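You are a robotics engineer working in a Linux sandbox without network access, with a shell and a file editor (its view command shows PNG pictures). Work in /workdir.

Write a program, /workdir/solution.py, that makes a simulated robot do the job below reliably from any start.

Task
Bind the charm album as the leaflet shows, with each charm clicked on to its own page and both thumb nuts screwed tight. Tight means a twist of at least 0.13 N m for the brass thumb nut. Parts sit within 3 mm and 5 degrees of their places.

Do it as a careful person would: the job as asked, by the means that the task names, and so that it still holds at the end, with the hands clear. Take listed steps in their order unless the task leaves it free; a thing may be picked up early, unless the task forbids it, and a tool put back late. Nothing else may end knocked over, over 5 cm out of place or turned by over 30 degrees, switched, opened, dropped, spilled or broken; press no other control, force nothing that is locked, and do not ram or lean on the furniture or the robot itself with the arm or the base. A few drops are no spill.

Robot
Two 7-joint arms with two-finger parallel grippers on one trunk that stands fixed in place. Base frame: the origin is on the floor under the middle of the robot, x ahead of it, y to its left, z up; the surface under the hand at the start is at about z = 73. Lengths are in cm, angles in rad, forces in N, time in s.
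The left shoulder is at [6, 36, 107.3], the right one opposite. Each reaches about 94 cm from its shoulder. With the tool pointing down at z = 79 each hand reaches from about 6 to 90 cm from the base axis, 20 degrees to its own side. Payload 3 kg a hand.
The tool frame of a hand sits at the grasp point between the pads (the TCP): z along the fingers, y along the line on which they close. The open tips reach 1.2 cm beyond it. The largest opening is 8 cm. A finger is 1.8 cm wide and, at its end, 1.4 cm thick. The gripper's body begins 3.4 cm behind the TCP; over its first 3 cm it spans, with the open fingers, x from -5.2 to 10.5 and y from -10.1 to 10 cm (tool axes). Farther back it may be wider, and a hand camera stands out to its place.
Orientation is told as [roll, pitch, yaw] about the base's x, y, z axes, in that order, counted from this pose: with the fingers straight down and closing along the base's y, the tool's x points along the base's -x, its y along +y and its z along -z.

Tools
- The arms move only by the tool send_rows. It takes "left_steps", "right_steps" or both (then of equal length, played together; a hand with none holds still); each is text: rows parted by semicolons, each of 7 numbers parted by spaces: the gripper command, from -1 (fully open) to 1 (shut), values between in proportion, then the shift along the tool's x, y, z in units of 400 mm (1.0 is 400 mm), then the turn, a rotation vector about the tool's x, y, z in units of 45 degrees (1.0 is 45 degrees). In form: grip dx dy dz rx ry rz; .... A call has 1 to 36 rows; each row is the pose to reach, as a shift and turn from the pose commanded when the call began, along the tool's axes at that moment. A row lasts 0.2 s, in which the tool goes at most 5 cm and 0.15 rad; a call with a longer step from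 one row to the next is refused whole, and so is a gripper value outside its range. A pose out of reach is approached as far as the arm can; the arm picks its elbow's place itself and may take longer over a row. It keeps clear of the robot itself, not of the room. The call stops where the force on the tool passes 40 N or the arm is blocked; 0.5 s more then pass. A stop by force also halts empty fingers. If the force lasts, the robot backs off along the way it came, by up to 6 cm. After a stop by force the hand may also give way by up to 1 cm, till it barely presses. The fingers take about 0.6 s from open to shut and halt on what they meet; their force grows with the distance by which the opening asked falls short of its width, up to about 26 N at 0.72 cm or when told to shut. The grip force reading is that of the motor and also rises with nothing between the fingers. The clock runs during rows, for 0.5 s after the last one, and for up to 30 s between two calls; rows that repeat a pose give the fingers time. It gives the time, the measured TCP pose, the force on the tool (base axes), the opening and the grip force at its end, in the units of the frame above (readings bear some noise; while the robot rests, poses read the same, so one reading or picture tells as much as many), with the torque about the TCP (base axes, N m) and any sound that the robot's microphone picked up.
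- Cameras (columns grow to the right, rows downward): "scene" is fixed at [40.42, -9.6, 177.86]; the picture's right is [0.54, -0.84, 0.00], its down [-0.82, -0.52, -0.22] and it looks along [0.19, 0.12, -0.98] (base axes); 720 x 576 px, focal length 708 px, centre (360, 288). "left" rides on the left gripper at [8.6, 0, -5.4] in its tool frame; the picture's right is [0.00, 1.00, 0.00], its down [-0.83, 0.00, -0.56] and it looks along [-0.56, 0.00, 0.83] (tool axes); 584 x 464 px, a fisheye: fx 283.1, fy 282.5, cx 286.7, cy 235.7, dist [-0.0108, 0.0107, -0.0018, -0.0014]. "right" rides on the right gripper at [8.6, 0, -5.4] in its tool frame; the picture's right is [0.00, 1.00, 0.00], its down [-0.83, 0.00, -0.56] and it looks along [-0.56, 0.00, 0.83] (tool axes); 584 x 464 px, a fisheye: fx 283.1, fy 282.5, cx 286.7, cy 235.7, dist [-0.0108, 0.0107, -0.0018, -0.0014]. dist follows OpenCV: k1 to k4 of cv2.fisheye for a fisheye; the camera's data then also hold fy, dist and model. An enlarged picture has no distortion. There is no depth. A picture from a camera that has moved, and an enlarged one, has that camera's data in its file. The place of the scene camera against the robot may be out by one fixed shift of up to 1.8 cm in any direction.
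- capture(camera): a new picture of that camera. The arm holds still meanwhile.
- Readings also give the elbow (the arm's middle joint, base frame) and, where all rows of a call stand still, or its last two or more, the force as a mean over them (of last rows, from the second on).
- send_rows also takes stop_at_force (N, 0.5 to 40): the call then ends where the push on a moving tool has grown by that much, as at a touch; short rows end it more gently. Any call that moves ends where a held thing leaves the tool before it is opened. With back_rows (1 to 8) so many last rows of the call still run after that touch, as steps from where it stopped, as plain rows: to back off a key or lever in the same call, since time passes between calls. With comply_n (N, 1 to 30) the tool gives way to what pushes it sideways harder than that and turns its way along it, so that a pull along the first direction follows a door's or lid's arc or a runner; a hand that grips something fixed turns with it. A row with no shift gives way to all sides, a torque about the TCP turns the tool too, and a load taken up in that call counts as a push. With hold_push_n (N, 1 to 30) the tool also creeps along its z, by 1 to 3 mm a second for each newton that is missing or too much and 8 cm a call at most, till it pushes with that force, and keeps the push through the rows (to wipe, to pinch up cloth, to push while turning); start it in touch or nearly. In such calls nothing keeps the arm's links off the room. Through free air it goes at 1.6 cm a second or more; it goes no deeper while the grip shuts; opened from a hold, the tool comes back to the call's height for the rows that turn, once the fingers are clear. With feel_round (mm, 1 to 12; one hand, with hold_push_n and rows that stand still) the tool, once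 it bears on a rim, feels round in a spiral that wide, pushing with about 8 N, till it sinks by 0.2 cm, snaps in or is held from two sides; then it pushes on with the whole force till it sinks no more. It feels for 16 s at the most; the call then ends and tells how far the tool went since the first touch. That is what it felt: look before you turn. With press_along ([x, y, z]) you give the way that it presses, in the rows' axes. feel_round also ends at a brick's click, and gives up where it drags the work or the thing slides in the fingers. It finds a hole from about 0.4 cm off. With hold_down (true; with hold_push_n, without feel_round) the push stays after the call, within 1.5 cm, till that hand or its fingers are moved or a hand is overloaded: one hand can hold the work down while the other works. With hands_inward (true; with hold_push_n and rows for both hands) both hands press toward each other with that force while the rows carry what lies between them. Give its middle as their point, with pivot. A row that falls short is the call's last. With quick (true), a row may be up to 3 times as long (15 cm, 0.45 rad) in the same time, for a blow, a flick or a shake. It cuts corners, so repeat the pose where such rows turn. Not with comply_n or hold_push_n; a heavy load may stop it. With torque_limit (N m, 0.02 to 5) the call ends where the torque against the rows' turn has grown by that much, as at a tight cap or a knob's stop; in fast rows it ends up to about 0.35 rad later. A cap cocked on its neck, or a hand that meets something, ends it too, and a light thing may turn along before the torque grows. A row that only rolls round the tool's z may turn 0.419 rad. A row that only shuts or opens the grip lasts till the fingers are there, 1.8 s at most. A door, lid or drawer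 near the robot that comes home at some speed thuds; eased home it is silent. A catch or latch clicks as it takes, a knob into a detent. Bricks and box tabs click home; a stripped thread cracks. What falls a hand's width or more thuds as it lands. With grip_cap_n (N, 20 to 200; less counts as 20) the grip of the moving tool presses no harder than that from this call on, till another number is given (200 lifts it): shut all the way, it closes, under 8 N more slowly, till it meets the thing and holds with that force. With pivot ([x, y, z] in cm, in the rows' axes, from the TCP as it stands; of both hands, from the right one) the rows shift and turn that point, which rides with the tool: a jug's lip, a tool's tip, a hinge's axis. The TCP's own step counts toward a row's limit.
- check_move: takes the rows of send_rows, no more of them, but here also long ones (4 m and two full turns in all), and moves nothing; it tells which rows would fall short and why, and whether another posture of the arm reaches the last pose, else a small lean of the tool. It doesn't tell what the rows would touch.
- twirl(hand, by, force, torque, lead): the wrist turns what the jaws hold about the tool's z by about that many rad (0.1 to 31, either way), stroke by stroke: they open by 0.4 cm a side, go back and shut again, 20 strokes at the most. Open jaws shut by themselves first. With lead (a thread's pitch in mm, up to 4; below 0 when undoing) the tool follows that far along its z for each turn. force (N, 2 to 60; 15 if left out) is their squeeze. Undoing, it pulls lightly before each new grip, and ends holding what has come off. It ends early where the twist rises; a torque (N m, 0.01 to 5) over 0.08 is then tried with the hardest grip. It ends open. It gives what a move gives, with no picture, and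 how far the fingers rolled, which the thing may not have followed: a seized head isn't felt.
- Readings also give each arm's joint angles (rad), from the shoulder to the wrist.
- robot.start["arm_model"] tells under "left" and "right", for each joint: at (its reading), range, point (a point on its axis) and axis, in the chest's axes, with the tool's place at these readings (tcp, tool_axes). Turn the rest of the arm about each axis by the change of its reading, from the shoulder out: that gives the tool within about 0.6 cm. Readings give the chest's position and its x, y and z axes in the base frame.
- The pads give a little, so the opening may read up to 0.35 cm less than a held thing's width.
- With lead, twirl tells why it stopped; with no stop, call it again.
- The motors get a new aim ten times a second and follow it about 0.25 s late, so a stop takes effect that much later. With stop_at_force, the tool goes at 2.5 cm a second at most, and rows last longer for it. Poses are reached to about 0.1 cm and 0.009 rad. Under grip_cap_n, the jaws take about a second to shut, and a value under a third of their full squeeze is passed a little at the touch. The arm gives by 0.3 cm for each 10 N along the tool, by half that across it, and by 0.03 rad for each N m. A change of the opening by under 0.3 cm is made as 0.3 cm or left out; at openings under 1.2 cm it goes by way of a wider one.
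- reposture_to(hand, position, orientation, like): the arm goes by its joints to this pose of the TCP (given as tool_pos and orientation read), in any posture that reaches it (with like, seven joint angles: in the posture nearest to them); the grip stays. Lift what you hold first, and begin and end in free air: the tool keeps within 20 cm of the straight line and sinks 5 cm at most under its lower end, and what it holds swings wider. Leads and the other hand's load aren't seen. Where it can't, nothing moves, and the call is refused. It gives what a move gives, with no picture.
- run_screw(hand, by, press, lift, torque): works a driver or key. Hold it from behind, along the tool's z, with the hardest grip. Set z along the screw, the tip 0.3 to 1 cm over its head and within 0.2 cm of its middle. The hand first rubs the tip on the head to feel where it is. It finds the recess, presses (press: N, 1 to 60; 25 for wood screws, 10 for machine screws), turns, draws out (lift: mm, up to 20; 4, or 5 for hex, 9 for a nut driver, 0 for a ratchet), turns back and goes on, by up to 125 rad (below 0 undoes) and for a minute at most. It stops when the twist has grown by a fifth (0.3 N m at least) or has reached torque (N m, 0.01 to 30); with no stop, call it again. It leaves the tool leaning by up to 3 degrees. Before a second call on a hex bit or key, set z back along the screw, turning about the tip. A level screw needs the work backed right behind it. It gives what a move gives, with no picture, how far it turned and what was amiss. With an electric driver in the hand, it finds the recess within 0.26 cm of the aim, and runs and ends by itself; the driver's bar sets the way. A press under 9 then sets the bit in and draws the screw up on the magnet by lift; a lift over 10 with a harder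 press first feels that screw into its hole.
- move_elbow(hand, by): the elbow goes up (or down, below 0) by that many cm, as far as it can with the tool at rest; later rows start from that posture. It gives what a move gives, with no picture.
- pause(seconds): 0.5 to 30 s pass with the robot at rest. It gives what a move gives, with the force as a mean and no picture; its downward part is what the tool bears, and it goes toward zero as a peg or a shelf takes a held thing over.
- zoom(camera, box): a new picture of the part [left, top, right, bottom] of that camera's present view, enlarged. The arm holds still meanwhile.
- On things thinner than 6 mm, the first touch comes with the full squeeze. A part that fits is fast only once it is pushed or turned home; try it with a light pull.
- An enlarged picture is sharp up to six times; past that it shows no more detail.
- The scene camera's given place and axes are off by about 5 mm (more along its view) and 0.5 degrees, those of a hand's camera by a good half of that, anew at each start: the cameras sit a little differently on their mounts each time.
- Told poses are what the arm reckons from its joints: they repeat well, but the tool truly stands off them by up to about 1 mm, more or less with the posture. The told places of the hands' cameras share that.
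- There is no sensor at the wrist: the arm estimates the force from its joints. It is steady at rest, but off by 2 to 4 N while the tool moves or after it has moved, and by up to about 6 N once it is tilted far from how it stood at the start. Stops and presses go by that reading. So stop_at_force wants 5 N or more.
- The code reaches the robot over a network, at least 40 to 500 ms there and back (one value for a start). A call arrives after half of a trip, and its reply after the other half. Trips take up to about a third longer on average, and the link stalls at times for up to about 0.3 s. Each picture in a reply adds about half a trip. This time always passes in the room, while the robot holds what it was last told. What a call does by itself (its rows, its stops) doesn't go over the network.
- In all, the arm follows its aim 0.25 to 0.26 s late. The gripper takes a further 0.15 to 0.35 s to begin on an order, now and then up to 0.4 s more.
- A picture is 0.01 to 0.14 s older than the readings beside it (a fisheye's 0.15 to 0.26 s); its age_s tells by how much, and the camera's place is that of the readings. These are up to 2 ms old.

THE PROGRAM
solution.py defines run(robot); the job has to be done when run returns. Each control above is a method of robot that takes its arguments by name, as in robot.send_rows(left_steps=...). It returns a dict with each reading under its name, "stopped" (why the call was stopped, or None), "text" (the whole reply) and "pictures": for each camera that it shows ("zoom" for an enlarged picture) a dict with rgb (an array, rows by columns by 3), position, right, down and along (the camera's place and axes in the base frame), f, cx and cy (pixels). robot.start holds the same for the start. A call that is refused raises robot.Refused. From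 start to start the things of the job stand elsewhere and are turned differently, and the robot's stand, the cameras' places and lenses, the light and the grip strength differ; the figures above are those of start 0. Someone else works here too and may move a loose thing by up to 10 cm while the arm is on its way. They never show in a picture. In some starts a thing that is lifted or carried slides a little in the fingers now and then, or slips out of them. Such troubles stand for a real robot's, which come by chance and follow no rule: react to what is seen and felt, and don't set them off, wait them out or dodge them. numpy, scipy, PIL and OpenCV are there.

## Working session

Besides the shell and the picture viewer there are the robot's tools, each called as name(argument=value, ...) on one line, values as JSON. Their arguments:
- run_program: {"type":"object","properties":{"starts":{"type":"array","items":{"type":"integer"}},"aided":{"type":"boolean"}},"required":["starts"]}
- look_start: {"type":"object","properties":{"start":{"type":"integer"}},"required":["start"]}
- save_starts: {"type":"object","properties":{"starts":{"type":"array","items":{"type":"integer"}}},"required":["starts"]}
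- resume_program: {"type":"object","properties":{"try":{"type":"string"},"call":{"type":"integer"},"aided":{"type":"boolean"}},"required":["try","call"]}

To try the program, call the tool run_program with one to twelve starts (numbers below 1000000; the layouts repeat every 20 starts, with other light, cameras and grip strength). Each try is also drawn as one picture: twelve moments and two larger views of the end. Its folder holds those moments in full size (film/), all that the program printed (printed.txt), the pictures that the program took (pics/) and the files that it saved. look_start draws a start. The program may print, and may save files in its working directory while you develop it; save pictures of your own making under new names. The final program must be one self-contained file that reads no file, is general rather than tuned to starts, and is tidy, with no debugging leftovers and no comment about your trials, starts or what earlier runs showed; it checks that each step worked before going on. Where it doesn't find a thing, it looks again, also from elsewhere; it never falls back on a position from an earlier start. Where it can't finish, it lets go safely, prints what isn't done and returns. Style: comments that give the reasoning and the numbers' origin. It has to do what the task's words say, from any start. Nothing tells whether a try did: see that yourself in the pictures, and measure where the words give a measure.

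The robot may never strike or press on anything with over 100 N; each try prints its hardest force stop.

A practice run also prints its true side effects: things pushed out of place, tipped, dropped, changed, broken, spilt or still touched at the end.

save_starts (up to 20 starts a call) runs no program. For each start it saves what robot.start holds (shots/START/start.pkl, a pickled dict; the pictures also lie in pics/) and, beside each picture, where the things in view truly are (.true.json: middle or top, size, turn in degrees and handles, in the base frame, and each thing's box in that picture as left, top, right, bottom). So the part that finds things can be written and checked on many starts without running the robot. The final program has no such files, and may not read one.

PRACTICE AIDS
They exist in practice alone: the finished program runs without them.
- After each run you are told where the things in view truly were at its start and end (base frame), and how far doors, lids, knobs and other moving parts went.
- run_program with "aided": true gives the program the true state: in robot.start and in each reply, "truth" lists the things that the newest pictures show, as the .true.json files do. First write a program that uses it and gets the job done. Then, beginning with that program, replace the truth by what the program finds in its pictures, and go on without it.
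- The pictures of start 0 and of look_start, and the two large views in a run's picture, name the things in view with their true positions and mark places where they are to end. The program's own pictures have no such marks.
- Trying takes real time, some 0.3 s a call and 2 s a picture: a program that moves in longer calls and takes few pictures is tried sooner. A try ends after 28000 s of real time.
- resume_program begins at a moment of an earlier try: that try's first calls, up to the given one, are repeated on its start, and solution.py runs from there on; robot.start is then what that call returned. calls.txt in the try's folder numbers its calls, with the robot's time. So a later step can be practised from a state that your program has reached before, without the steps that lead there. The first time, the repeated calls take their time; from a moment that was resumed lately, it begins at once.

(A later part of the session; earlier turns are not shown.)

```bash
cd /workdir && cat src/s1*.py src/s2*.py
```

```text
import re
from collections import namedtuple
from contextlib import suppress
from copy import copy
from functools import lru_cache
from itertools import islice

import cv2
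import numpy as np
from numpy.linalg import inv, norm
from scipy.optimize import least_squares
from scipy.spatial.transform import Rotation

UP = np.array([0.0, 0.0, 1.0])


class Trouble(Exception):
    """A step did not work; the text says which and how."""


# --------------------------------------------------------------------------- poses (4 x 4, cm)

def pose(position=(0, 0, 0), rotation=None):
    result = np.eye(4)
    result[:3, 3] = position
    if rotation is not None:
        result[:3, :3] = rotation
    return result


def turn(axis, degrees):
    return pose(rotation=Rotation.from_euler(axis, degrees, degrees=True).as_matrix())


def twist(six):
    """The pose of a shift (cm) and a rotation vector (rad)."""
    return pose(six[:3], Rotation.from_rotvec(six[3:]).as_matrix())


def untwist(frame):
    return np.r_[frame[:3, 3], Rotation.from_matrix(frame[:3, :3]).as_rotvec()]


def apply(frame, points):
    return np.asarray(points, float) @ frame[:3, :3].T + frame[:3, 3]


def raised(frame, height):
    return pose(UP * height) @ frame


def apart(a, b):
    """Distance (cm) and angle (degrees) between two poses."""
    six = untwist(inv(a) @ b)
    return norm(six[:3]), np.degrees(norm(six[3:]))


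def tilt(frame):
    """Degrees between the frame's z and the vertical, whichever way up."""
    return np.degrees(np.arccos(min(1.0, abs(frame[2, 2]))))


def heading(frame):
    return np.degrees(np.arctan2(frame[1, 0], frame[0, 0]))


def levelled(frame, height):
    return pose((*frame[:2, 3], height)) @ turn("z", heading(frame))


def wrap(angle, period=360.0):
    return (angle + period / 2) % period - period / 2


def grid(*axes):
    return np.stack(np.meshgrid(*axes, indexing="ij"), -1).reshape(-1, len(axes)).astype(float)


def span(reach, step):
    count = int(round(reach / step))
    return np.arange(-count, count + 1) * step


# --------------------------------------------------------------------------- shapes

def polar(radii, degrees):
    angles = np.radians(degrees)
    return np.c_[np.cos(angles), np.sin(angles)] * np.reshape(radii, (-1, 1))


def toothed(count, profile):
    """An outline that repeats a profile of (degrees, radius) corners count times."""
    angles, radii = np.array(profile, float).T
    return np.vstack([polar(radii, angles + k * 360 / count) for k in range(count)])


def along_outline(corners, spacing):
    """Points along a closed outline, clear of its corners, and their tangents."""
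    points, tangents = [], []
    for a, b in zip(corners, np.roll(corners, -1, 0)):
        count = max(1, round(norm(b - a) / spacing))
        points.append(a + np.outer((np.arange(count) + 0.5) / count, b - a))
        tangents.append(np.tile((b - a) / norm(b - a), (count, 1)))
    return np.vstack(points), np.vstack(tangents)


def circle(centre, radius, count=16):
    """A clockwise ring, so that as a hole it has the material on its left like an outline."""
    angles = -np.arange(count) * 360 / count
    return centre + polar(radius, angles), polar(1, angles - 90)


def at_height(flat, height=0.0):
    return np.c_[flat, np.full(len(flat), height)]


class Plate:
    """A flat part: an outline with round holes, given a thickness. The origin is its middle.

    It looks the same after a turn by period degrees (0: any), and turned over about its x. A pinch is a
    line through two opposite walls: its direction in degrees and how far it passes from the middle.
    """

    def __init__(self, corners, thick, holes, bore, period, pinches, spacing=0.2):
        self.corners, self.thick, self.period = np.array(corners, float), thick, period
        self.holes, self.pinches = np.array(holes, float), pinches
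        self.radius = norm(self.corners, axis=1).max()
        rim = along_outline(self.corners, spacing)
        rings = [circle(hole, bore) for hole in self.holes]
        self.points = np.vstack([rim[0]] + [ring[0] for ring in rings])
        self.tangents = np.vstack([rim[1]] + [ring[1] for ring in rings])
        self.on_rim = np.arange(len(self.points)) < len(rim[0])
        inner = grid(*[np.linspace(-0.6 * half, 0.6 * half, int(1.4 * half) + 2) for half in self.box()[:2]])
        face = np.vstack([self.corners, rim[0], self.holes, inner])
        self.solid = np.vstack([at_height(face, thick / 2), at_height(face, -thick / 2)])

    def box(self):
        return np.r_[np.abs(self.corners).max(0), self.thick / 2]

    def edges(self, eyes):
        """Points and tangents of both faces' edges, and which of them each eye (n x 3) sees."""
        outward = self.tangents[:, ::-1] * [1, -1]
        rays = eyes[:, None, :2] - self.points
        # The far face's rim shows where the wall turns to the eye by 15 degrees or more.
        wall = ((rays * outward).sum(2) > 0.25 * norm(rays, axis=2)) & self.on_rim
        # The near face's holes show from some 10 degrees over that face.
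        half = self.thick / 2
        least = half + 0.17 * norm(rays, axis=2) * ~self.on_rim
        seen = np.hstack([wall | (side * eyes[:, 2:] > least) for side in (1, -1)])
        points = np.vstack([at_height(self.points, half), at_height(self.points, -half)])
        return points, np.vstack([at_height(self.tangents)] * 2), seen


# All sizes were measured in enlarged pictures. Pages, strips and the album share their axes: x runs
# from the spine to the tag hole, z is up.
SPINE_X, POST_Y, PIN_X = -5.3, 2.0, 2.4
POST_RADIUS, POST_TIP_RADIUS, POST_HEIGHT = 0.25, 0.15, 6.35
PIN_HEIGHT = 0.65
# The posts' thread ends in a small ledge this far under their tips, on which a hole can catch.
LEDGE = 0.91
PAGE = Plate([(-6.2, -2.9), (4.7, -2.9), (6.2, -1.4), (6.2, 1.4), (4.7, 2.9), (-6.2, 2.9)], 0.3,
             [(SPINE_X, -POST_Y), (SPINE_X, POST_Y), (5.3, 0)], 0.3, 360, grid([90], (-SPINE_X, 3, 0, -3)), 0.3)
STRIP = Plate([(-0.9, -2.9), (0.9, -2.9), (0.9, 2.9), (-0.9, 2.9)], 0.8,
              [(0, -POST_Y), (0, POST_Y)], 0.3, 180, [(90, 0), *grid([0], span(2.1, 0.7))])
ANY_WAY = grid(np.arange(0, 180, 15), [0])
NUT = Plate(toothed(40, [(0, 0.88)]), 1.1, [(0, 0)], 0.28, 0, ANY_WAY)


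def charm(count, profile, period, pinches=ANY_WAY):
    return Plate(toothed(count, profile), 0.8, [(0, 0)], 0.29, period, pinches)


RING = charm(40, [(0, 1.2)], 0)
FLOWER = charm(6, [(0, 1.3), (7.5, 1.28), (15, 1.22), (22.5, 1.13), (30, 1.02), (37.5, 1.13),
                   (45, 1.22), (52.5, 1.28)], 60)
HEXAGON = charm(6, [(0, 1.35)], 60, grid([30, 90, 150], [0]))
SUN = charm(12, [(0, 1.4), (15, 1.05)], 30)
COG = charm(10, [(-11.25, 1.1), (-4.75, 1.4), (4.75, 1.4), (11.25, 1.1)], 36)


class Posts:
    """The posts at those feet from a height up, with the back cover's edges while it lies bare."""

    period = 360

    def __init__(self, feet, height):
        self.feet, self.height = feet, height

    def edges(self, eyes):
        points, tangents = [], []
        if self.height == 0:
            flat = np.abs(PAGE.points[:, 0] - SPINE_X) > 0.31
            points, tangents = [at_height(PAGE.points[flat])], [at_height(PAGE.tangents[flat])]
        heights = np.linspace(self.height + 0.1, POST_HEIGHT - 0.25, 20)
        for foot in self.feet:
            ray = eyes[:, :2].mean(0) - foot
            for side in (1, -1):
                flank = foot + side * POST_RADIUS * ray[::-1] * [1, -1] / norm(ray)
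                points.append(np.c_[np.tile(flank, (len(heights), 1)), heights])
                tangents.append(np.tile(UP, (len(heights), 1)))
            ring, ring_tangents = circle(foot, POST_TIP_RADIUS)
            points.append(at_height(ring, POST_HEIGHT))
            tangents.append(at_height(ring_tangents))
        points = np.vstack(points)
        return points, np.vstack(tangents), np.ones((len(eyes), len(points)), bool)


class Lines:
    """Straight edges, each given by its two ends, that show from any side."""

    period = 360

    def __init__(self, ends, spacing):
        points, tangents = [], []
        for a, b in np.array(ends, float):
            count = max(1, round(norm(b - a) / spacing))
            points.append(a + np.outer((np.arange(count) + 0.5) / count, b - a))
            tangents.append(np.tile((b - a) / norm(b - a), (count, 1)))
        self.points, self.tangents = np.vstack(points), np.vstack(tangents)

    def edges(self, eyes):
        return self.points, self.tangents, np.ones((len(eyes), len(self.points)), bool)


# --------------------------------------------------------------------------- pictures and edge fits

def camera_pose(picture):
    axes = np.array([picture["right"], picture["down"], picture["along"]], float).T
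    return pose(picture["position"], Rotation.from_matrix(axes).as_matrix())


def pixels(lens, points):
    """Where points, given in the camera's frame, fall in its picture."""
    flat = points[..., :2] / np.maximum(points[..., 2:], 1e-3)
    if "dist" in lens:
        off = np.maximum(norm(points[..., :2], axis=-1, keepdims=True), 1e-9)
        angle = np.arctan2(off, points[..., 2:])
        bent = angle * (1 + sum(k * angle ** (2 * i + 2) for i, k in enumerate(lens["dist"])))
        flat = points[..., :2] / off * bent
    return flat * [lens["f"], lens.get("fy", lens["f"])] + [lens["cx"] - 0.5, lens["cy"] - 0.5]


def sample(image, places):
    return cv2.remap(image, places.astype(np.float32), None, cv2.INTER_LINEAR,
                     borderMode=cv2.BORDER_REPLICATE)


def behind_box(eye, points, frame, half):
    """Which points a box (its pose and half sizes) hides from the eye."""
    start, ends = apply(inv(frame), eye), apply(inv(frame), points)
    rays = ends - start
    rays[np.abs(rays) < 1e-9] = 1e-9
    a, b = (-np.asarray(half) - start) / rays, (np.asarray(half) - start) / rays
    enter, leave = np.minimum(a, b).max(-1), np.maximum(a, b).min(-1)
    return (enter < leave) & (enter < 1) & (leave > 0)


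class View:
    """A picture, its camera's pose, and the boxes (fingers, a held part) that are in the way."""

    def __init__(self, picture, camera, screens=()):
        self.picture, self.camera, self.screens = picture, camera, list(screens)
        self.rgb = picture["rgb"]
        self.cache = {}

    def project(self, points):
        return pixels(self.picture, apply(inv(self.camera), points))

    def shows(self, points, border=3):
        places = self.project(points)
        seen = ((places > border) & (places < np.array(self.rgb.shape[1::-1]) - border)).all(-1)
        for frame, half in self.screens:
            seen &= ~behind_box(self.camera[:3, 3], points, frame, half)
        return seen

    def scale(self, point):
        """Pixels to the cm at that point."""
        return self.picture["f"] / max(apply(inv(self.camera), point)[2], 1.0)

    def blurred(self, sigma):
        sigma = round(max(sigma, 0.75) * 4) / 4
        if sigma not in self.cache:
            self.cache[sigma] = cv2.GaussianBlur(self.rgb.astype(np.float32), (0, 0), sigma)
        return self.cache[sigma], sigma

    def tones(self, greys):
        """Hue, saturation and lightness against the grey that most of those points show."""
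        if "tones" not in self.cache:
            image = self.blurred(1)[0] + 1
            greys = greys[self.shows(greys)]
            grey = np.median(sample(image, self.project(greys)[None]) if len(greys) > 20 else image, (0, 1))
            red, green, blue = np.moveaxis(np.log(image / grey), 2, 0)
            x, y = red - green, (red + green) / 2 - blue
            self.cache["tones"] = np.degrees(np.arctan2(y, x)), np.hypot(x, y), (image / grey).mean(2)
        return self.cache["tones"]

    def nearness(self, shrink):
        """For 8 directions, how near (0 to 100) each place of the shrunk picture is to such an edge."""
        if ("near", shrink) not in self.cache:
            # Edges are traced at twice the size, so that a hole's or a tooth's still come apart.
            fine = min(1.0, 2 * shrink)
            small = cv2.resize(self.rgb.astype(np.float32), None, fx=fine, fy=fine,
                               interpolation=cv2.INTER_AREA)
            small = cv2.GaussianBlur(small, (0, 0), 0.8)
            dx, dy = cv2.Sobel(small, cv2.CV_32F, 1, 0), cv2.Sobel(small, cv2.CV_32F, 0, 1)
            best = (dx ** 2 + dy ** 2).argmax(2)[..., None]
            dx, dy = (np.take_along_axis(d, best, 2)[..., 0] for d in (dx, dy))
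            edge = cv2.Canny(dx.astype(np.int16), dy.astype(np.int16), 16, 32, L2gradient=True) > 0
            direction = np.degrees(np.arctan2(dx, -dy))
            maps = []
            for k in range(8):
                such = edge & (np.abs(wrap(direction - k * 22.5, 180)) < 22.5)
                away = cv2.distanceTransform((~such).astype(np.uint8), cv2.DIST_L2, 3)
                near = np.clip(1 - away * shrink / fine / 2.5, 0, 1) * 100
                maps.append(cv2.resize(near, None, fx=shrink / fine, fy=shrink / fine,
                                       interpolation=cv2.INTER_AREA).astype(np.uint8))
            self.cache["near", shrink] = np.array(maps)
        return self.cache["near", shrink]

    def trace(self, points, tangents, reach):
        """Seeks an edge within reach (cm) across each tangent.

        Gives the normal (camera frame) of the plane through the camera and the edge found, so that
        its product with a point is the miss in cm, and whether there was an edge at all.
        """
        places = self.project(points)
        along = self.project(points + 0.01 * tangents) - places
        along /= norm(along, axis=1, keepdims=True) + 1e-12
        across = along[:, ::-1] * [1, -1]
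        width = max(2.5, reach * self.scale(points.mean(0)))
        image, sigma = self.blurred(width / 8)
        offsets = np.linspace(-width, width, 25)
        step = offsets[1] - offsets[0]
        line = places[:, None] + across[:, None] * offsets[:, None]
        slope = np.zeros((len(points), len(offsets), 3), np.float32)
        for aside in (-1, 0, 1):
            there = line + aside * sigma * along[:, None]
            slope += sample(image, there + sigma * across[:, None])
            slope -= sample(image, there - sigma * across[:, None])
        slope = norm(slope, axis=2) / 3
        before, middle, after = slope[:, :-2], slope[:, 1:-1], slope[:, 2:]
        # A change under 6 grey levels is grain or the soft edge of a shadow.
        peak = (middle > before) & (middle >= after) & (middle > 6)
        liking = peak * np.sqrt(middle) * np.exp(-1.5 * (offsets[1:-1] / width) ** 2)
        pick = np.arange(len(points)), liking.argmax(1)
        bend = np.minimum(before[pick] - 2 * middle[pick] + after[pick], -1e-6)
        shift = offsets[1:-1][pick[1]] + step * (before[pick] - after[pick]) / (2 * bend)
        found = peak.any(1)
        edge = places + across * np.where(found, shift, 0)[:, None]
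        flat = (edge - [self.picture["cx"] - 0.5, self.picture["cy"] - 0.5]) / self.picture["f"]
        planes = np.c_[across, -(across * flat).sum(1)]
        return planes / norm(planes, axis=1, keepdims=True), found


def visible_edges(shape, frame, view):
    """The shape's edge points and tangents (its own frame) that the view shows."""
    points, tangents, seen = shape.edges(apply(inv(frame), view.camera[:3, 3])[None])
    seen = seen[0] & view.shows(apply(frame, points))
    return points[seen], tangents[seen]


def search(shape, views, frames, shifts, step, keep):
    """Tries every pose with every shift on a grid of step cm, and gives the best unlike ones."""
    frames = np.array(frames)
    middle = frames[:, :3, 3].mean(0)
    total = np.zeros((len(frames), len(shifts)), np.float32)
    for view in views:
        shrink = min(1.0, round(1 / (step * view.scale(middle)), 2))
        moves = np.rint((view.project(middle + shifts) - view.project(middle)) * shrink).astype(int)
        wide = np.abs(moves).max()
        maps = np.pad(view.nearness(shrink), ((0, 1), (wide, wide), (wide, wide)))
        windows = np.lib.stride_tricks.sliding_window_view(maps, (2 * wide + 1,) * 2, (1, 2))
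        eyes = np.einsum("hji,hj->hi", frames[:, :3, :3], view.camera[:3, 3] - frames[:, :3, 3])
        points, tangents, seen = shape.edges(eyes)
        sums = np.zeros((len(frames), 2 * wide + 1, 2 * wide + 1), np.uint16)
        counts = np.zeros(len(frames))
        for i in np.flatnonzero(seen.any(0)):
            point = frames[:, :3, :3] @ points[i] + frames[:, :3, 3]
            place = view.project(point)
            along = view.project(point + 0.01 * frames[:, :3, :3] @ tangents[i]) - place
            direction = np.rint(np.arctan2(along[:, 1], along[:, 0]) * 8 / np.pi).astype(int) % 8
            u, v = np.clip(np.rint((place + 0.5) * shrink - 0.5).astype(int), 0,
                           np.array(windows.shape[2:0:-1]) - 1).T
            shown = seen[:, i] & view.shows(point)
            sums += windows[np.where(shown, direction, 8), v, u]
            counts += shown
        # Each point costs 35, so a pose gains by explaining more edge, not by showing more of it.
        total += sums[:, moves[:, 1] + wide, moves[:, 0] + wide] - 35 * counts[:, None]
    best = total.argmax(1)
    found = []
    for h in np.argsort(-total.max(1))[:40 * keep]:
        frame = pose(shifts[best[h]]) @ frames[h]
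        if all(apart(frame, other)[0] > 3 * step or twisted(shape, frame, other) > 14
               for other in found):
            found.append(frame)
        if len(found) == keep:
            break
    return found


def twisted(shape, a, b):
    """Degrees by which two poses of a shape differ, not counting what looks the same."""
    between = inv(a) @ b
    spin = abs(wrap(heading(between), shape.period)) if shape.period else 0.0
    return max(tilt(between), spin)


def alike(shape, frame, other):
    """Of the poses in which a shape looks as it does in frame, the one nearest to the other."""
    if (inv(other) @ frame)[2, 2] < 0 and shape is not PAGE:
        frame = frame @ turn("x", 180)
    spin = heading(inv(other) @ frame)
    return frame @ turn("z", (wrap(spin, shape.period) if shape.period else 0.0) - spin)


def refine(shape, views, frame, doubt, reaches, expected=None):
    """Draws a pose to the edges in the views; doubt (6 sigmas) ties it to the expected pose.

    Gives the pose and the share of its visible edge that lies on an edge in the pictures.
    """
    expected = frame if expected is None else expected
    share = 0.0
    for reach in reaches:
        seen = []
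        for view in views:
            points, tangents = visible_edges(shape, frame, view)
            if len(points):
                planes, found = view.trace(apply(frame, points), tangents @ frame[:3, :3].T, reach)
                slack = max(reach / 3, 0.8 / view.scale(frame[:3, 3]))
                seen.append((points, planes @ view.camera[:3, :3].T, view.camera[:3, 3], found, slack))
        if sum(len(entry[0]) for entry in seen) < 20:
            return frame, 0.0
        for _ in range(3):
            matrix = np.diag(1 / np.square(doubt))
            pull = -matrix @ untwist(inv(expected) @ frame)
            hits = []
            for points, planes, eye, found, slack in seen:
                miss = ((apply(frame, points) - eye) * planes).sum(1)
                local = planes @ frame[:3, :3]
                slopes = np.c_[local, np.cross(points, local)]
                weight = found / (1 + (miss / slack) ** 2) ** 2 / (3 * slack) ** 2
                matrix = matrix + slopes.T @ (slopes * weight[:, None])
                pull = pull - slopes.T @ (weight * miss)
                hits.append(found & (np.abs(miss) < 1.2 * slack))
            frame = frame @ twist(np.linalg.solve(matrix, pull))
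        share = float(np.concatenate(hits).mean())
    return frame, share


REACHES = (0.2, 0.15, 0.1, 0.07, 0.045, 0.045)
LOOSE = np.array([1.0, 1.0, 1.0, 0.5, 0.5, 0.5])
LEVEL = np.array([1.0, 1.0, 0.15, 0.004, 0.004, 0.5])
STILL = np.zeros((1, 3))


def locate(shape, views, frames, shifts, doubt, step=0.1, keep=3, guess=None, bonus=lambda frame: 0.0):
    """The best fit, and its share, from the best of the poses and shifts tried and from a guess."""
    # Some poses look much alike from one side, so another has to fit clearly better than the guess.
    starts = [(frame, 0.0) for frame in search(shape, views, frames, shifts, step, keep)]
    starts += [] if guess is None else [(guess, 0.04)]
    fits = [(refine(shape, views, frame, doubt, REACHES), favour) for frame, favour in starts]
    return max(fits, key=lambda entry: entry[0][1] + bonus(entry[0][0]) + entry[1])[0]


def held_fit(shape, view, tool, load):
    """Fits a held part, which may have slid along the pads, pivoted between them or, if round, spun."""
    pivot = pose((0, 0, load[2, 3]))
    loads = [pivot @ turn("y", angle) @ inv(pivot) @ load for angle in span(15, 2.5 if shape is PAGE else 7.5)]
    if shape.period and len(shape.holes) == 1:
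        loads = [one @ turn("z", yaw) for one in loads for yaw in span(shape.period / 2, 6)]
    # So near the camera a shift changes the whole look, so each is tried as a pose of its own.
    frames = [tool @ pose(shift) @ one for shift in grid(span(0.9, 0.15), [0], span(0.45, 0.15)) for one in loads]
    # A pose that turns a face away has fewer edges to get wrong, which must not count in its favour.
    count = len(visible_edges(shape, tool @ load, view)[0]) + 1
    frame, share = locate(shape, [view], frames, STILL, np.array([0.3, 0.3, 0.2, 0.1, 0.1, 0.3]), 0.08, 4, tool @ load,
                          lambda frame: 0.7 * min(1.0, len(visible_edges(shape, frame, view)[0]) / count))
    return inv(tool) @ frame, share


def spins(shape, frame, step=0.3):
    """The pose turned about its own z in steps that move the rim by step cm at most."""
    if not shape.period:
        return [frame]
    count = int(np.ceil(np.radians(shape.period) * shape.radius / step)) + 1
    return [frame @ turn("z", shape.period * k / count) for k in range(count)]


def any_way_up(shape, position, step):
    """Poses with the part's axis anywhere from upright to level, some 10 degrees apart, and spun about it."""
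    spun = np.array(spins(shape, np.eye(4), step))
    frames = []
    for lean in range(0, 91, 10):
        count = max(1, round(36 * np.sin(np.radians(lean))))
        frames += [pose(position) @ turn("z", way) @ turn("y", lean) @ spun for way in np.arange(count) * 360 / count]
    frames = np.concatenate(frames)
    # Nothing here is high enough to prop a part's end more than 2 cm over its middle.
    return frames[np.abs(frames[:, 2, :3] @ shape.solid.T).max(1) < 2.3]
```

```bash
cd /workdir && cat src/s3*.py src/s4*.py
```

```text
# --------------------------------------------------------------------------- hands

DOWN = pose(rotation=np.diag([-1.0, 1.0, -1.0]))
TIP = 1.2
OPEN, SHUT = 8.0, 0.0


def tool_pose(position, yaw=0.0, swing=(0, 0, 0)):
    """The tool pointing down, turned by yaw (degrees), then leant by a level rotation vector."""
    return twist(np.r_[position, swing]) @ turn("z", yaw) @ DOWN


def swing_of(tool):
    axis = np.cross(-UP, tool[:3, 2])
    return axis / max(norm(axis), 1e-9) * np.arctan2(norm(axis), -tool[2, 2])


# The hand as boxes (low corner, high corner) in the tool's frame, measured in the other hand's pictures:
# the body in two steps, the block on its back, the camera and its stalk, and the wrist.
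BODY = [((-1.9, -10.2, -5.5), (1.9, 10.2, -3.4)), ((-2.8, -10.4, -11.0), (2.8, 10.4, -5.5)),
        ((-5.2, -1.8, -8.5), (-2.8, 1.8, -4.3)), ((7.2, -2.2, -8.4), (10.9, 2.2, -4.6)),
        ((2.8, -0.8, -10.0), (7.2, 0.8, -7.0)), ((-4.4, -4.4, -14.0), (4.4, 4.4, -10.7)),
        ((-7.5, -4.5, -24.0), (7.5, 4.5, -14.0)), ((-4.5, -8.5, -24.0), (4.5, 8.5, -14.0))]


def finger_boxes(gap, thick, top, end, wide=0.9):
    return [((-wide, gap / 2, top), (wide, gap / 2 + thick, end)),
            ((-wide, -gap / 2 - thick, top), (wide, -gap / 2, end))]


def finger_ends(gap):
    return finger_boxes(gap, 1.4, -0.6, TIP)


def finger_roots(gap):
    return finger_boxes(gap, 2.6, -3.4, -0.6, wide=1.05)


def pad_edges(gap):
    """The edges of the open pads that the hand's own camera sees, as fitted in enlarged pictures."""
    ends = np.array([((0.845, 0.98, -0.4), (0.845, 0.98, 0.85)), ((0.75, 0.83, -0.59), (-0.7, 0.83, -0.59)),
                     ((-0.895, 0.2, -0.56), (-0.895, 0.6, -0.56)),
                     ((0.845, 0.25, 0.985), (0.845, 0.75, 0.985))]) + (0, gap / 2, 0)
    return Lines(np.vstack([ends, ends * (1, -1, 1)]), 0.06)


class Hand:
    """One arm with its gripper and camera."""

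    def __init__(self, robot, side):
        self.robot, self.side, self.sign = robot, side, 1 if side == "left" else -1
        self.shoulder = (np.array(robot.start["chest position"])
                         + robot.start["arm_model"][side]["point"][0] @ np.array(robot.start["chest axes"]))
        self.lens = robot.start["pictures"][side]
        # What it holds: the part, its pose in the tool's frame and its width between the jaws.
        self.opening, self.part, self.load, self.width = OPEN, None, None, None
        self.sounds, self.beyond = [], []
        self.home = tool_pose((self.shoulder[0] + 36, self.shoulder[1] + 16 * self.sign, self.shoulder[2] - 2))
        self.note(robot.start)
        self.mount = inv(self.tool) @ camera_pose(self.lens)

    def note(self, reply):
        angles = reply[self.side + "_orientation"]
        self.tool = pose(reply[self.side + "_tool_pos"], Rotation.from_euler("xyz", angles).as_matrix()) @ DOWN
        self.gap = reply[self.side + "_finger_gap"]
        self.roll = self.sign * (np.degrees(reply[self.side + "_joint angles"][6]) + 45)
        self.sounds += re.findall(r"\w+", str(reply.get("heard", "")))
        self.reply = reply
        return reply["stopped"]

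    def ask(self, control, **arguments):
        try:
            return getattr(self.robot, control)(**arguments)
        except self.robot.Refused as refusal:
            raise Trouble(f"the {self.side} arm refused {control}: {refusal}") from refusal

    def holds(self):
        """The pads give by up to 0.35 cm, and they sink between a charm's teeth by a little more."""
        return self.part is not None and self.width - 0.65 < self.gap < self.width + 0.3

    def check_grip(self):
        if self.part and not self.holds():
            raise Trouble(f"the {self.part.name} is not in the {self.side} hand as it should be")

    def is_out(self):
        return apart(self.tool, self.home)[0] > 2

    def wrist(self, tool):
        """The tool's yaw, and how far that is from the middle of the last joint's range.

        That joint runs from -209 to 119 degrees, so its middle is 45 degrees off the arm's own heading.
        """
        out = tool[:2, 3] - self.shoulder[:2]
        middle = np.degrees(np.arctan2(out[1], out[0])) - 45 * self.sign
        near = self.roll if tool is self.tool else 0.0
        off = near + wrap(heading(twist(np.r_[0, 0, 0, -swing_of(tool)]) @ tool @ DOWN) - middle - near)
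        return middle + off, off

    def stretch(self, tool):
        """Shoulder to wrist, which is 21 cm behind the TCP and 8.8 cm off the tool's axis (arm_model)."""
        out = tool[:3, 3] - 21 * tool[:3, 2] - self.shoulder
        along = out @ tool[:3, 2]
        return np.hypot(along, norm(out - along * tool[:3, 2]) - 8.8)

    def reaches(self, tool):
        """Within the arm's 72 cm and the last joint's range, and not where it fell short.

        There is more to spare while the hand is empty, so that a plan still holds once the part is measured.
        """
        spare = 1 if self.part else 2
        return (self.stretch(tool) < 72 - spare and abs(self.wrist(tool)[1]) < 164 - 7 * spare
                and not any(np.less(apart(tool, other), (7, 12)).all() for other in self.beyond))

    def way(self, stops, step, spin):
        """Poses through the stops, at most step cm and spin rad apart, that keep the wrist in its range."""
        poses = []
        for a, b in zip([self.tool] + stops, stops):
            ends = np.array([np.r_[t[:3, 3], self.wrist(t)[0], swing_of(t)] for t in (a, b)])
            change = ends[1] - ends[0]
            count = max(norm(change[:3]) / step, (np.radians(abs(change[3])) + norm(change[4:])) / spin)
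            between = np.linspace(*ends, int(count) + 2)[1:]
            poses += [tool_pose(row[:3], row[3], row[4:]) for row in between]
        return poses

    def rows(self, poses):
        units = np.repeat([40.0, np.pi / 4], 3)
        rows = [np.r_[1 - self.opening / 4, untwist(inv(self.tool) @ p) / units] for p in poses]
        return {self.side + "_steps": "; ".join(" ".join(f"{v:.5f}" for v in row) for row in rows)}

    def move(self, *stops, step=4.8, grip=None, **options):
        """Sets the jaws first if asked, then goes through the stops. Gives why it stopped early, or None."""
        poses = self.way(list(stops), step, 0.14) + [stops[-1]]
        if grip is not None:
            self.opening, poses = grip, [self.tool] * 2 + poses
        while poses:
            # A row's turn is counted from the call's start, so a call has to end short of a half turn.
            count = next((i for i, p in enumerate(poses[:36]) if apart(self.tool, p)[1] > 160), 36)
            stopped = self.note(self.ask("send_rows", **self.rows(poses[:count]), **options))
            if stopped:
                return stopped
            poses = poses[count:]
        return None

    def touch(self, *stops, step=0.3):
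        """Moves gently, and stops at a push of 7 N: the force reading itself wanders by up to 4."""
        return self.move(*stops, step=step, stop_at_force=7)

    def screens(self, tool):
        """Boxes that hide things from the camera: the fingers, the gripper's body and, last, what they hold."""
        boxes = np.array(finger_ends(self.gap) + finger_roots(self.gap) + BODY[:2])
        screens = [(tool @ pose((low + high) / 2), (high - low) / 2 + 0.08) for low, high in boxes]
        return screens + ([(tool @ self.load, self.part.shape.box() + 0.15)] if self.part else [])

    def picture(self, box=None):
        """A view placed by the arm's own reading, so that seeing and moving share their errors."""
        if box is None:
            picture = self.ask("capture", camera=self.side)["pictures"][self.side]
        else:
            picture = self.ask("zoom", camera=self.side, box=box)["pictures"]["zoom"]
        return View(picture, self.tool @ self.mount, self.screens(self.tool))

    def look(self, points, margin):
        """An enlarged picture that takes in the points with a margin (cm) round them."""
        corners = (np.reshape(points, (-1, 1, 3)) + margin * np.vstack([np.eye(3), -np.eye(3)])).reshape(-1, 3)
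        places = pixels(self.lens, apply(inv(self.tool @ self.mount), corners))
        size = self.lens["rgb"].shape[1::-1]
        low = np.clip(places.min(0), 0, np.subtract(size, 40))
        high = np.clip(places.max(0), low + 40, size)
        return self.picture([int(v) for v in (*low, *high)])


def fit_mount(mount, pads, pad_shots, page, page_shots):
    """Where a camera truly sits on its hand. A shot is a view with the tool's pose.

    The pads, which ride with the tool, fix the camera's place; a page that lies level and is seen from
    several places fixes how it is turned. Gives the mount, the page's pose and the share of edges that fit.
    """
    for reach in REACHES:
        traced = []
        for shape, (view, tool) in [(pads, s) for s in pad_shots] + [(PAGE, s) for s in page_shots]:
            view.camera = tool @ mount
            frame = page if shape is PAGE else tool
            points, tangents = visible_edges(shape, frame, view)
            planes, found = view.trace(apply(frame, points), tangents @ frame[:3, :3].T,
                                       reach if shape is PAGE else min(reach, 0.07))
            traced.append((shape, tool, points[found], planes[found]))

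        def changed(x):
            return mount @ twist(x[:6]), page @ twist([*x[6:9], 0, 0, x[9]])

        def misses(x):
            camera, lying = changed(x)
            return np.concatenate([
                (apply(inv(camera) @ (inv(tool) @ lying if shape is PAGE else np.eye(4)), points) * planes).sum(1)
                for shape, tool, points, planes in traced] + [0.01 * x])

        fit = least_squares(misses, np.zeros(10), loss="cauchy", f_scale=reach / 4)
        mount, page = changed(fit.x)
    return mount, page, float(np.mean(np.abs(fit.fun) < 0.03))


# --------------------------------------------------------------------------- the bench and its heights

TABLE_HEIGHT = 73.0
# The board's frame has the album's axes; its origin is the middle of the back cover's top in the jig.
BOARD_Z, TABLE_Z, RAILS_Z, JIG_Z = -0.6, -1.7, 0.3, 0.4
BOARD_LOW, BOARD_HIGH = np.array([-40.0, -17.65]), np.array([40.0, 13.35])
# The leaflet is a sheet that leans back from its foot; its frame is the middle of that foot.
LEAFLET_WIDTH, LEAFLET_LENGTH, LEAFLET_SLOPE, LEAFLET_Z = 42.4, 30.3, 60.0, -1.3

# Ranges of hue (degrees), saturation and lightness as View.tones gives them, against the board's grey.
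# Each is the measured colour with some 10 degrees and a third to spare. Brass also shows as a pale glare.
COLOURS = {
    "wood": [(53, 70, 0.40, 0.74, 0.6, 1.6)], "brass": [(66, 88, 0.76, 2.0, 0.4, 2.5), (72, 100, 0.2, 2.0, 1.5, 3.0)],
    "purple": [(-55, -20, 0.25, 0.8, 0.4, 1.6)], "white": [(-180, 180, 0.0, 0.18, 1.3, 3.0)],
    "teal": [(-176, -146, 0.33, 1.0, 0.5, 1.6)], "red": [(22, 42, 0.85, 2.5, 0.3, 1.2)],
    "blue": [(-142, -112, 0.3, 1.1, 0.5, 1.4)], "yellow": [(68, 88, 0.8, 2.5, 0.6, 1.8)],
    "green": [(96, 135, 0.3, 1.0, 0.5, 1.3)], "pink": [(8, 42, 0.25, 0.7, 1.0, 2.0)],
    "black": [(-180, 180, 0.0, 0.45, 0.2, 0.66)],
}
# The leaflet's leaves from the bottom up: the page, the place of its rails on the board, and its charm.
# A strip goes under each page.
LEAVES = [("blue", (20, 8), "gold ring", "brass", RING), ("yellow", (-20, -1.5), "purple flower", "purple", FLOWER),
          ("green", (20, -11), "white hexagon", "white", HEXAGON), ("pink", (-20, 8), "teal sun", "teal", SUN),
          ("black", (20, -1.5), "red cog", "red", COG)]
LEAF = STRIP.thick + PAGE.thick
STACK = len(LEAVES) * LEAF
# A nut slips this far on to its post before the thread takes it.
NUT_ENTRY = 0.37
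RAILS = {colour: pose((*place, RAILS_Z + PAGE.thick / 2)) for colour, place, *_ in LEAVES}


def block(low, high):
    return grid(*zip(low, high))


class Part:
    """One of the loose things.

    Its frame is None while it is held or lost; last is then where it was last known to be. It is rough
    while it needs a close look before it is taken. Its seat is its pose on the album or, if it has one,
    on its page. Failed lists the tool's poses at which it could not be taken; shoved counts the pushes
    that it has had, and balked the tries to put it on the album from its present grasp.
    """

    def __init__(self, name, colour, shape, seat, page=None):
        self.name, self.colour, self.shape, self.seat, self.page = name, colour, shape, seat, page
        self.frame = self.last = None
        self.rough = self.held = self.bound = False
        self.failed, self.shoved, self.balked = [], 0, 0

    def solid(self):
        return apply(self.frame, self.shape.solid)

    def lose(self, place):
        self.frame, self.last, self.held = None, place, False


def strip_seat(level):
    return pose((SPINE_X, 0, level * LEAF + STRIP.thick / 2))


def nut_seat(foot):
    return pose((*foot, POST_HEIGHT - NUT_ENTRY + NUT.thick / 2))


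@lru_cache(maxsize=None)
def skin(boxes, spacing):
    """Points over all faces of some boxes but their backs (low z, toward the wrist)."""
    points = []
    for low, high in boxes:
        inside = grid(*[np.linspace(a, b, int((b - a) / spacing) + 2) for a, b in zip(low, high)])
        points.append(inside[(np.isclose(inside, high).any(1) | np.isclose(inside, low)[:, :2].any(1))])
    return np.vstack(points)


def finger_skin(gap, spare=0.0):
    """The room that the fingers' ends sweep between a gap and that much more on each side."""
    return skin(tuple(finger_boxes(round(gap, 1), 1.4 + spare, -0.6, TIP)), 0.4)


class Terrain:
    """The height of things over the table, as a map. What clears it can come and go straight from above."""

    CELL, SIZE = 0.1, 1300

    def __init__(self, board, solids):
        self.corner = board[:2, 3] - self.CELL * self.SIZE / 2
        self.heights = np.full((self.SIZE, self.SIZE), board[2, 3] + TABLE_Z, np.float32)
        for solid in sorted(solids, key=lambda points: points[:, 2].max()):
            hull = cv2.convexHull(self.cells(solid)[:, ::-1].astype(np.int32))
            cv2.fillConvexPoly(self.heights, hull, float(solid[:, 2].max()))
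        # Sideways margins: 0.1 cm for the fingers, whose place is known best, and 0.6 cm for the rest.
        self.tight, self.wide = (cv2.dilate(self.heights, cv2.getStructuringElement(cv2.MORPH_ELLIPSE, (n, n)))
                                 for n in (3, 13))

    def cells(self, points):
        return np.clip(np.rint((points[..., :2] - self.corner) / self.CELL).astype(int), 0, self.SIZE - 1)

    def sunk(self, points, heights):
        """How far the deepest of the points (last axis but one) lies under the map."""
        cells = self.cells(points)
        return (heights[cells[..., 0], cells[..., 1]] - points[..., 2]).max(-1)

    def body_lift(self, tool):
        return self.sunk(apply(tool, skin(tuple(BODY), 0.8)), self.wide) + 0.3

    def lift(self, tool, gap, spare=0.0):
        """How far the hand would have to rise from that pose to touch nothing; below 0 it is clear."""
        roots = skin(tuple(finger_roots(round(gap + 2 * spare, 1))), 0.4)
        return max(self.sunk(apply(tool, finger_skin(gap, round(spare, 1))), self.tight),
                   self.sunk(apply(tool, roots), self.tight) + 0.2, self.body_lift(tool))

    def crowding(self, tool):
        """A small cost for a pose whose body stands over something near, as the posts."""
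        return 0.3 * max(0.0, 2 + self.body_lift(tool))


class Bench:
    """What is known of the work place."""

    def __init__(self):
        self.strips = [Part("spine strip", "wood", STRIP, strip_seat(len(LEAVES) - 1)) for _ in LEAVES]
        self.pages = [Part(colour + " page", colour, PAGE, pose(UP * ((level + 1) * LEAF - PAGE.thick / 2)))
                      for level, colour in enumerate(RAILS)]
        # In the leaflet a corner or tooth of each charm points along its page; the cog's is 12.75 degrees off.
        on_pin = pose((PIN_X, 0, (PAGE.thick + COG.thick) / 2))
        self.charms = [Part(name, colour, shape, on_pin @ turn("z", 12.75 * (shape is COG)), page)
                       for (_, _, name, colour, shape), page in zip(LEAVES, self.pages)]
        self.nuts = [Part("thumb nut", "brass", NUT, nut_seat(foot)) for foot in PAGE.holes[:2]]
        self.parts = self.pages + self.nuts + self.charms + self.strips
        self.board = self.album = self.leaflet = None
        # Places where something seemed to be a part, but a close look or a try to take it came to nothing.
        self.doubted = []

    def seat(self, part):
        if part.page is None:
            return self.album @ part.seat
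        return (part.page.frame if part.page.bound else self.seat(part.page)) @ part.seat

    def stack(self):
        """How high the album's spine is so far."""
        return sum(part.shape.thick for part in self.strips + self.pages if part.bound)

    def stack_solid(self, leaves):
        return apply(self.album, block((*PAGE.corners.min(0), 0), (*PAGE.corners.max(0), leaves * LEAF + 0.1)))

    def screens(self):
        """The box with which the album, under its top page, hides things from a camera."""
        height = LEAF * sum(page.bound for page in self.pages) - 0.5
        return [(raised(self.album, height / 2), np.r_[PAGE.box()[:2], height / 2])] if height > 0 else []

    def loose(self):
        return [part for part in self.parts if part.frame is not None and not part.bound]

    def greys(self):
        """Points all over the board, whose grey is the measure for colours."""
        return apply(self.board, grid(span(39, 1), np.arange(-17, 13), [BOARD_Z]))

    def floor(self, place):
        """The height of the board or, beside it, of the table."""
        inside = apply(inv(self.board), (*place[:2], 0))[:2]
        on_board = (inside > BOARD_LOW).all() and (inside < BOARD_HIGH).all()
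        return self.board[2, 3] + (BOARD_Z if on_board else TABLE_Z)

    def bears(self, shape, frame):
        """Whether a part can lie like that: flat, with its middle borne and no corner inside the board."""
        under = frame[2, 3] - shape.thick / 2
        floors = [self.floor(corner) for corner in apply(frame, at_height(0.85 * shape.corners))]
        return tilt(frame) < 4 and abs(under - self.floor(frame[:3, 3])) < 0.4 and under > max(floors) - 0.4

    def jig_solids(self):
        """The jig's corner blocks, the back cover with its charm, and the posts."""
        blocks = [block((4.3, 1.0, BOARD_Z), (7.1, 3.8, JIG_Z)) * (*sides, 1) for sides in grid((1, -1), (1, -1))]
        cover = [PAGE.solid - UP * PAGE.thick / 2, COG.solid + (PIN_X, 0, COG.thick / 2)]
        for hole in PAGE.holes[:2]:
            ring = hole + polar(POST_RADIUS, np.arange(0, 360, 45))
            cover.append(np.vstack([at_height(ring), at_height(ring, POST_HEIGHT)]))
        return [apply(self.board, solid) for solid in blocks] + [apply(self.album, solid) for solid in cover]

    def leaflet_solids(self):
        """The leaflet in narrow bands. Till it is found, it counts as a wall along the board's far edge."""
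        frame, half = self.leaflet, LEAFLET_WIDTH / 2
        if frame is None:
            frame, half = self.board @ pose((0, BOARD_HIGH[1] + 1, LEAFLET_Z)), BOARD_HIGH[0]
        return [apply(frame @ turn("x", LEAFLET_SLOPE), block((-half, up - 0.25, -0.5), (half, up, 0)))
                for up in np.arange(0.25, LEAFLET_LENGTH + 0.25, 0.25)]

    def terrain(self, without=(), more=()):
        solids = [apply(self.board, block((*BOARD_LOW, TABLE_Z), (*BOARD_HIGH, BOARD_Z)))]
        solids += [apply(self.board @ rails, block((-5.5, -2.5, -1), (5.5, 2.5, -PAGE.thick / 2)))
                   for rails in RAILS.values()]
        solids += self.jig_solids() + self.leaflet_solids() + list(more)
        for part in self.parts:
            if part not in without and part.frame is not None:
                solids.append(part.solid())
                if part.shape is PAGE:
                    solids.append(apply(part.frame, block((PIN_X - 0.25, -0.25, 0),
                                                          (PIN_X + 0.25, 0.25, PAGE.thick / 2 + PIN_HEIGHT))))
        return Terrain(self.board, solids)
```

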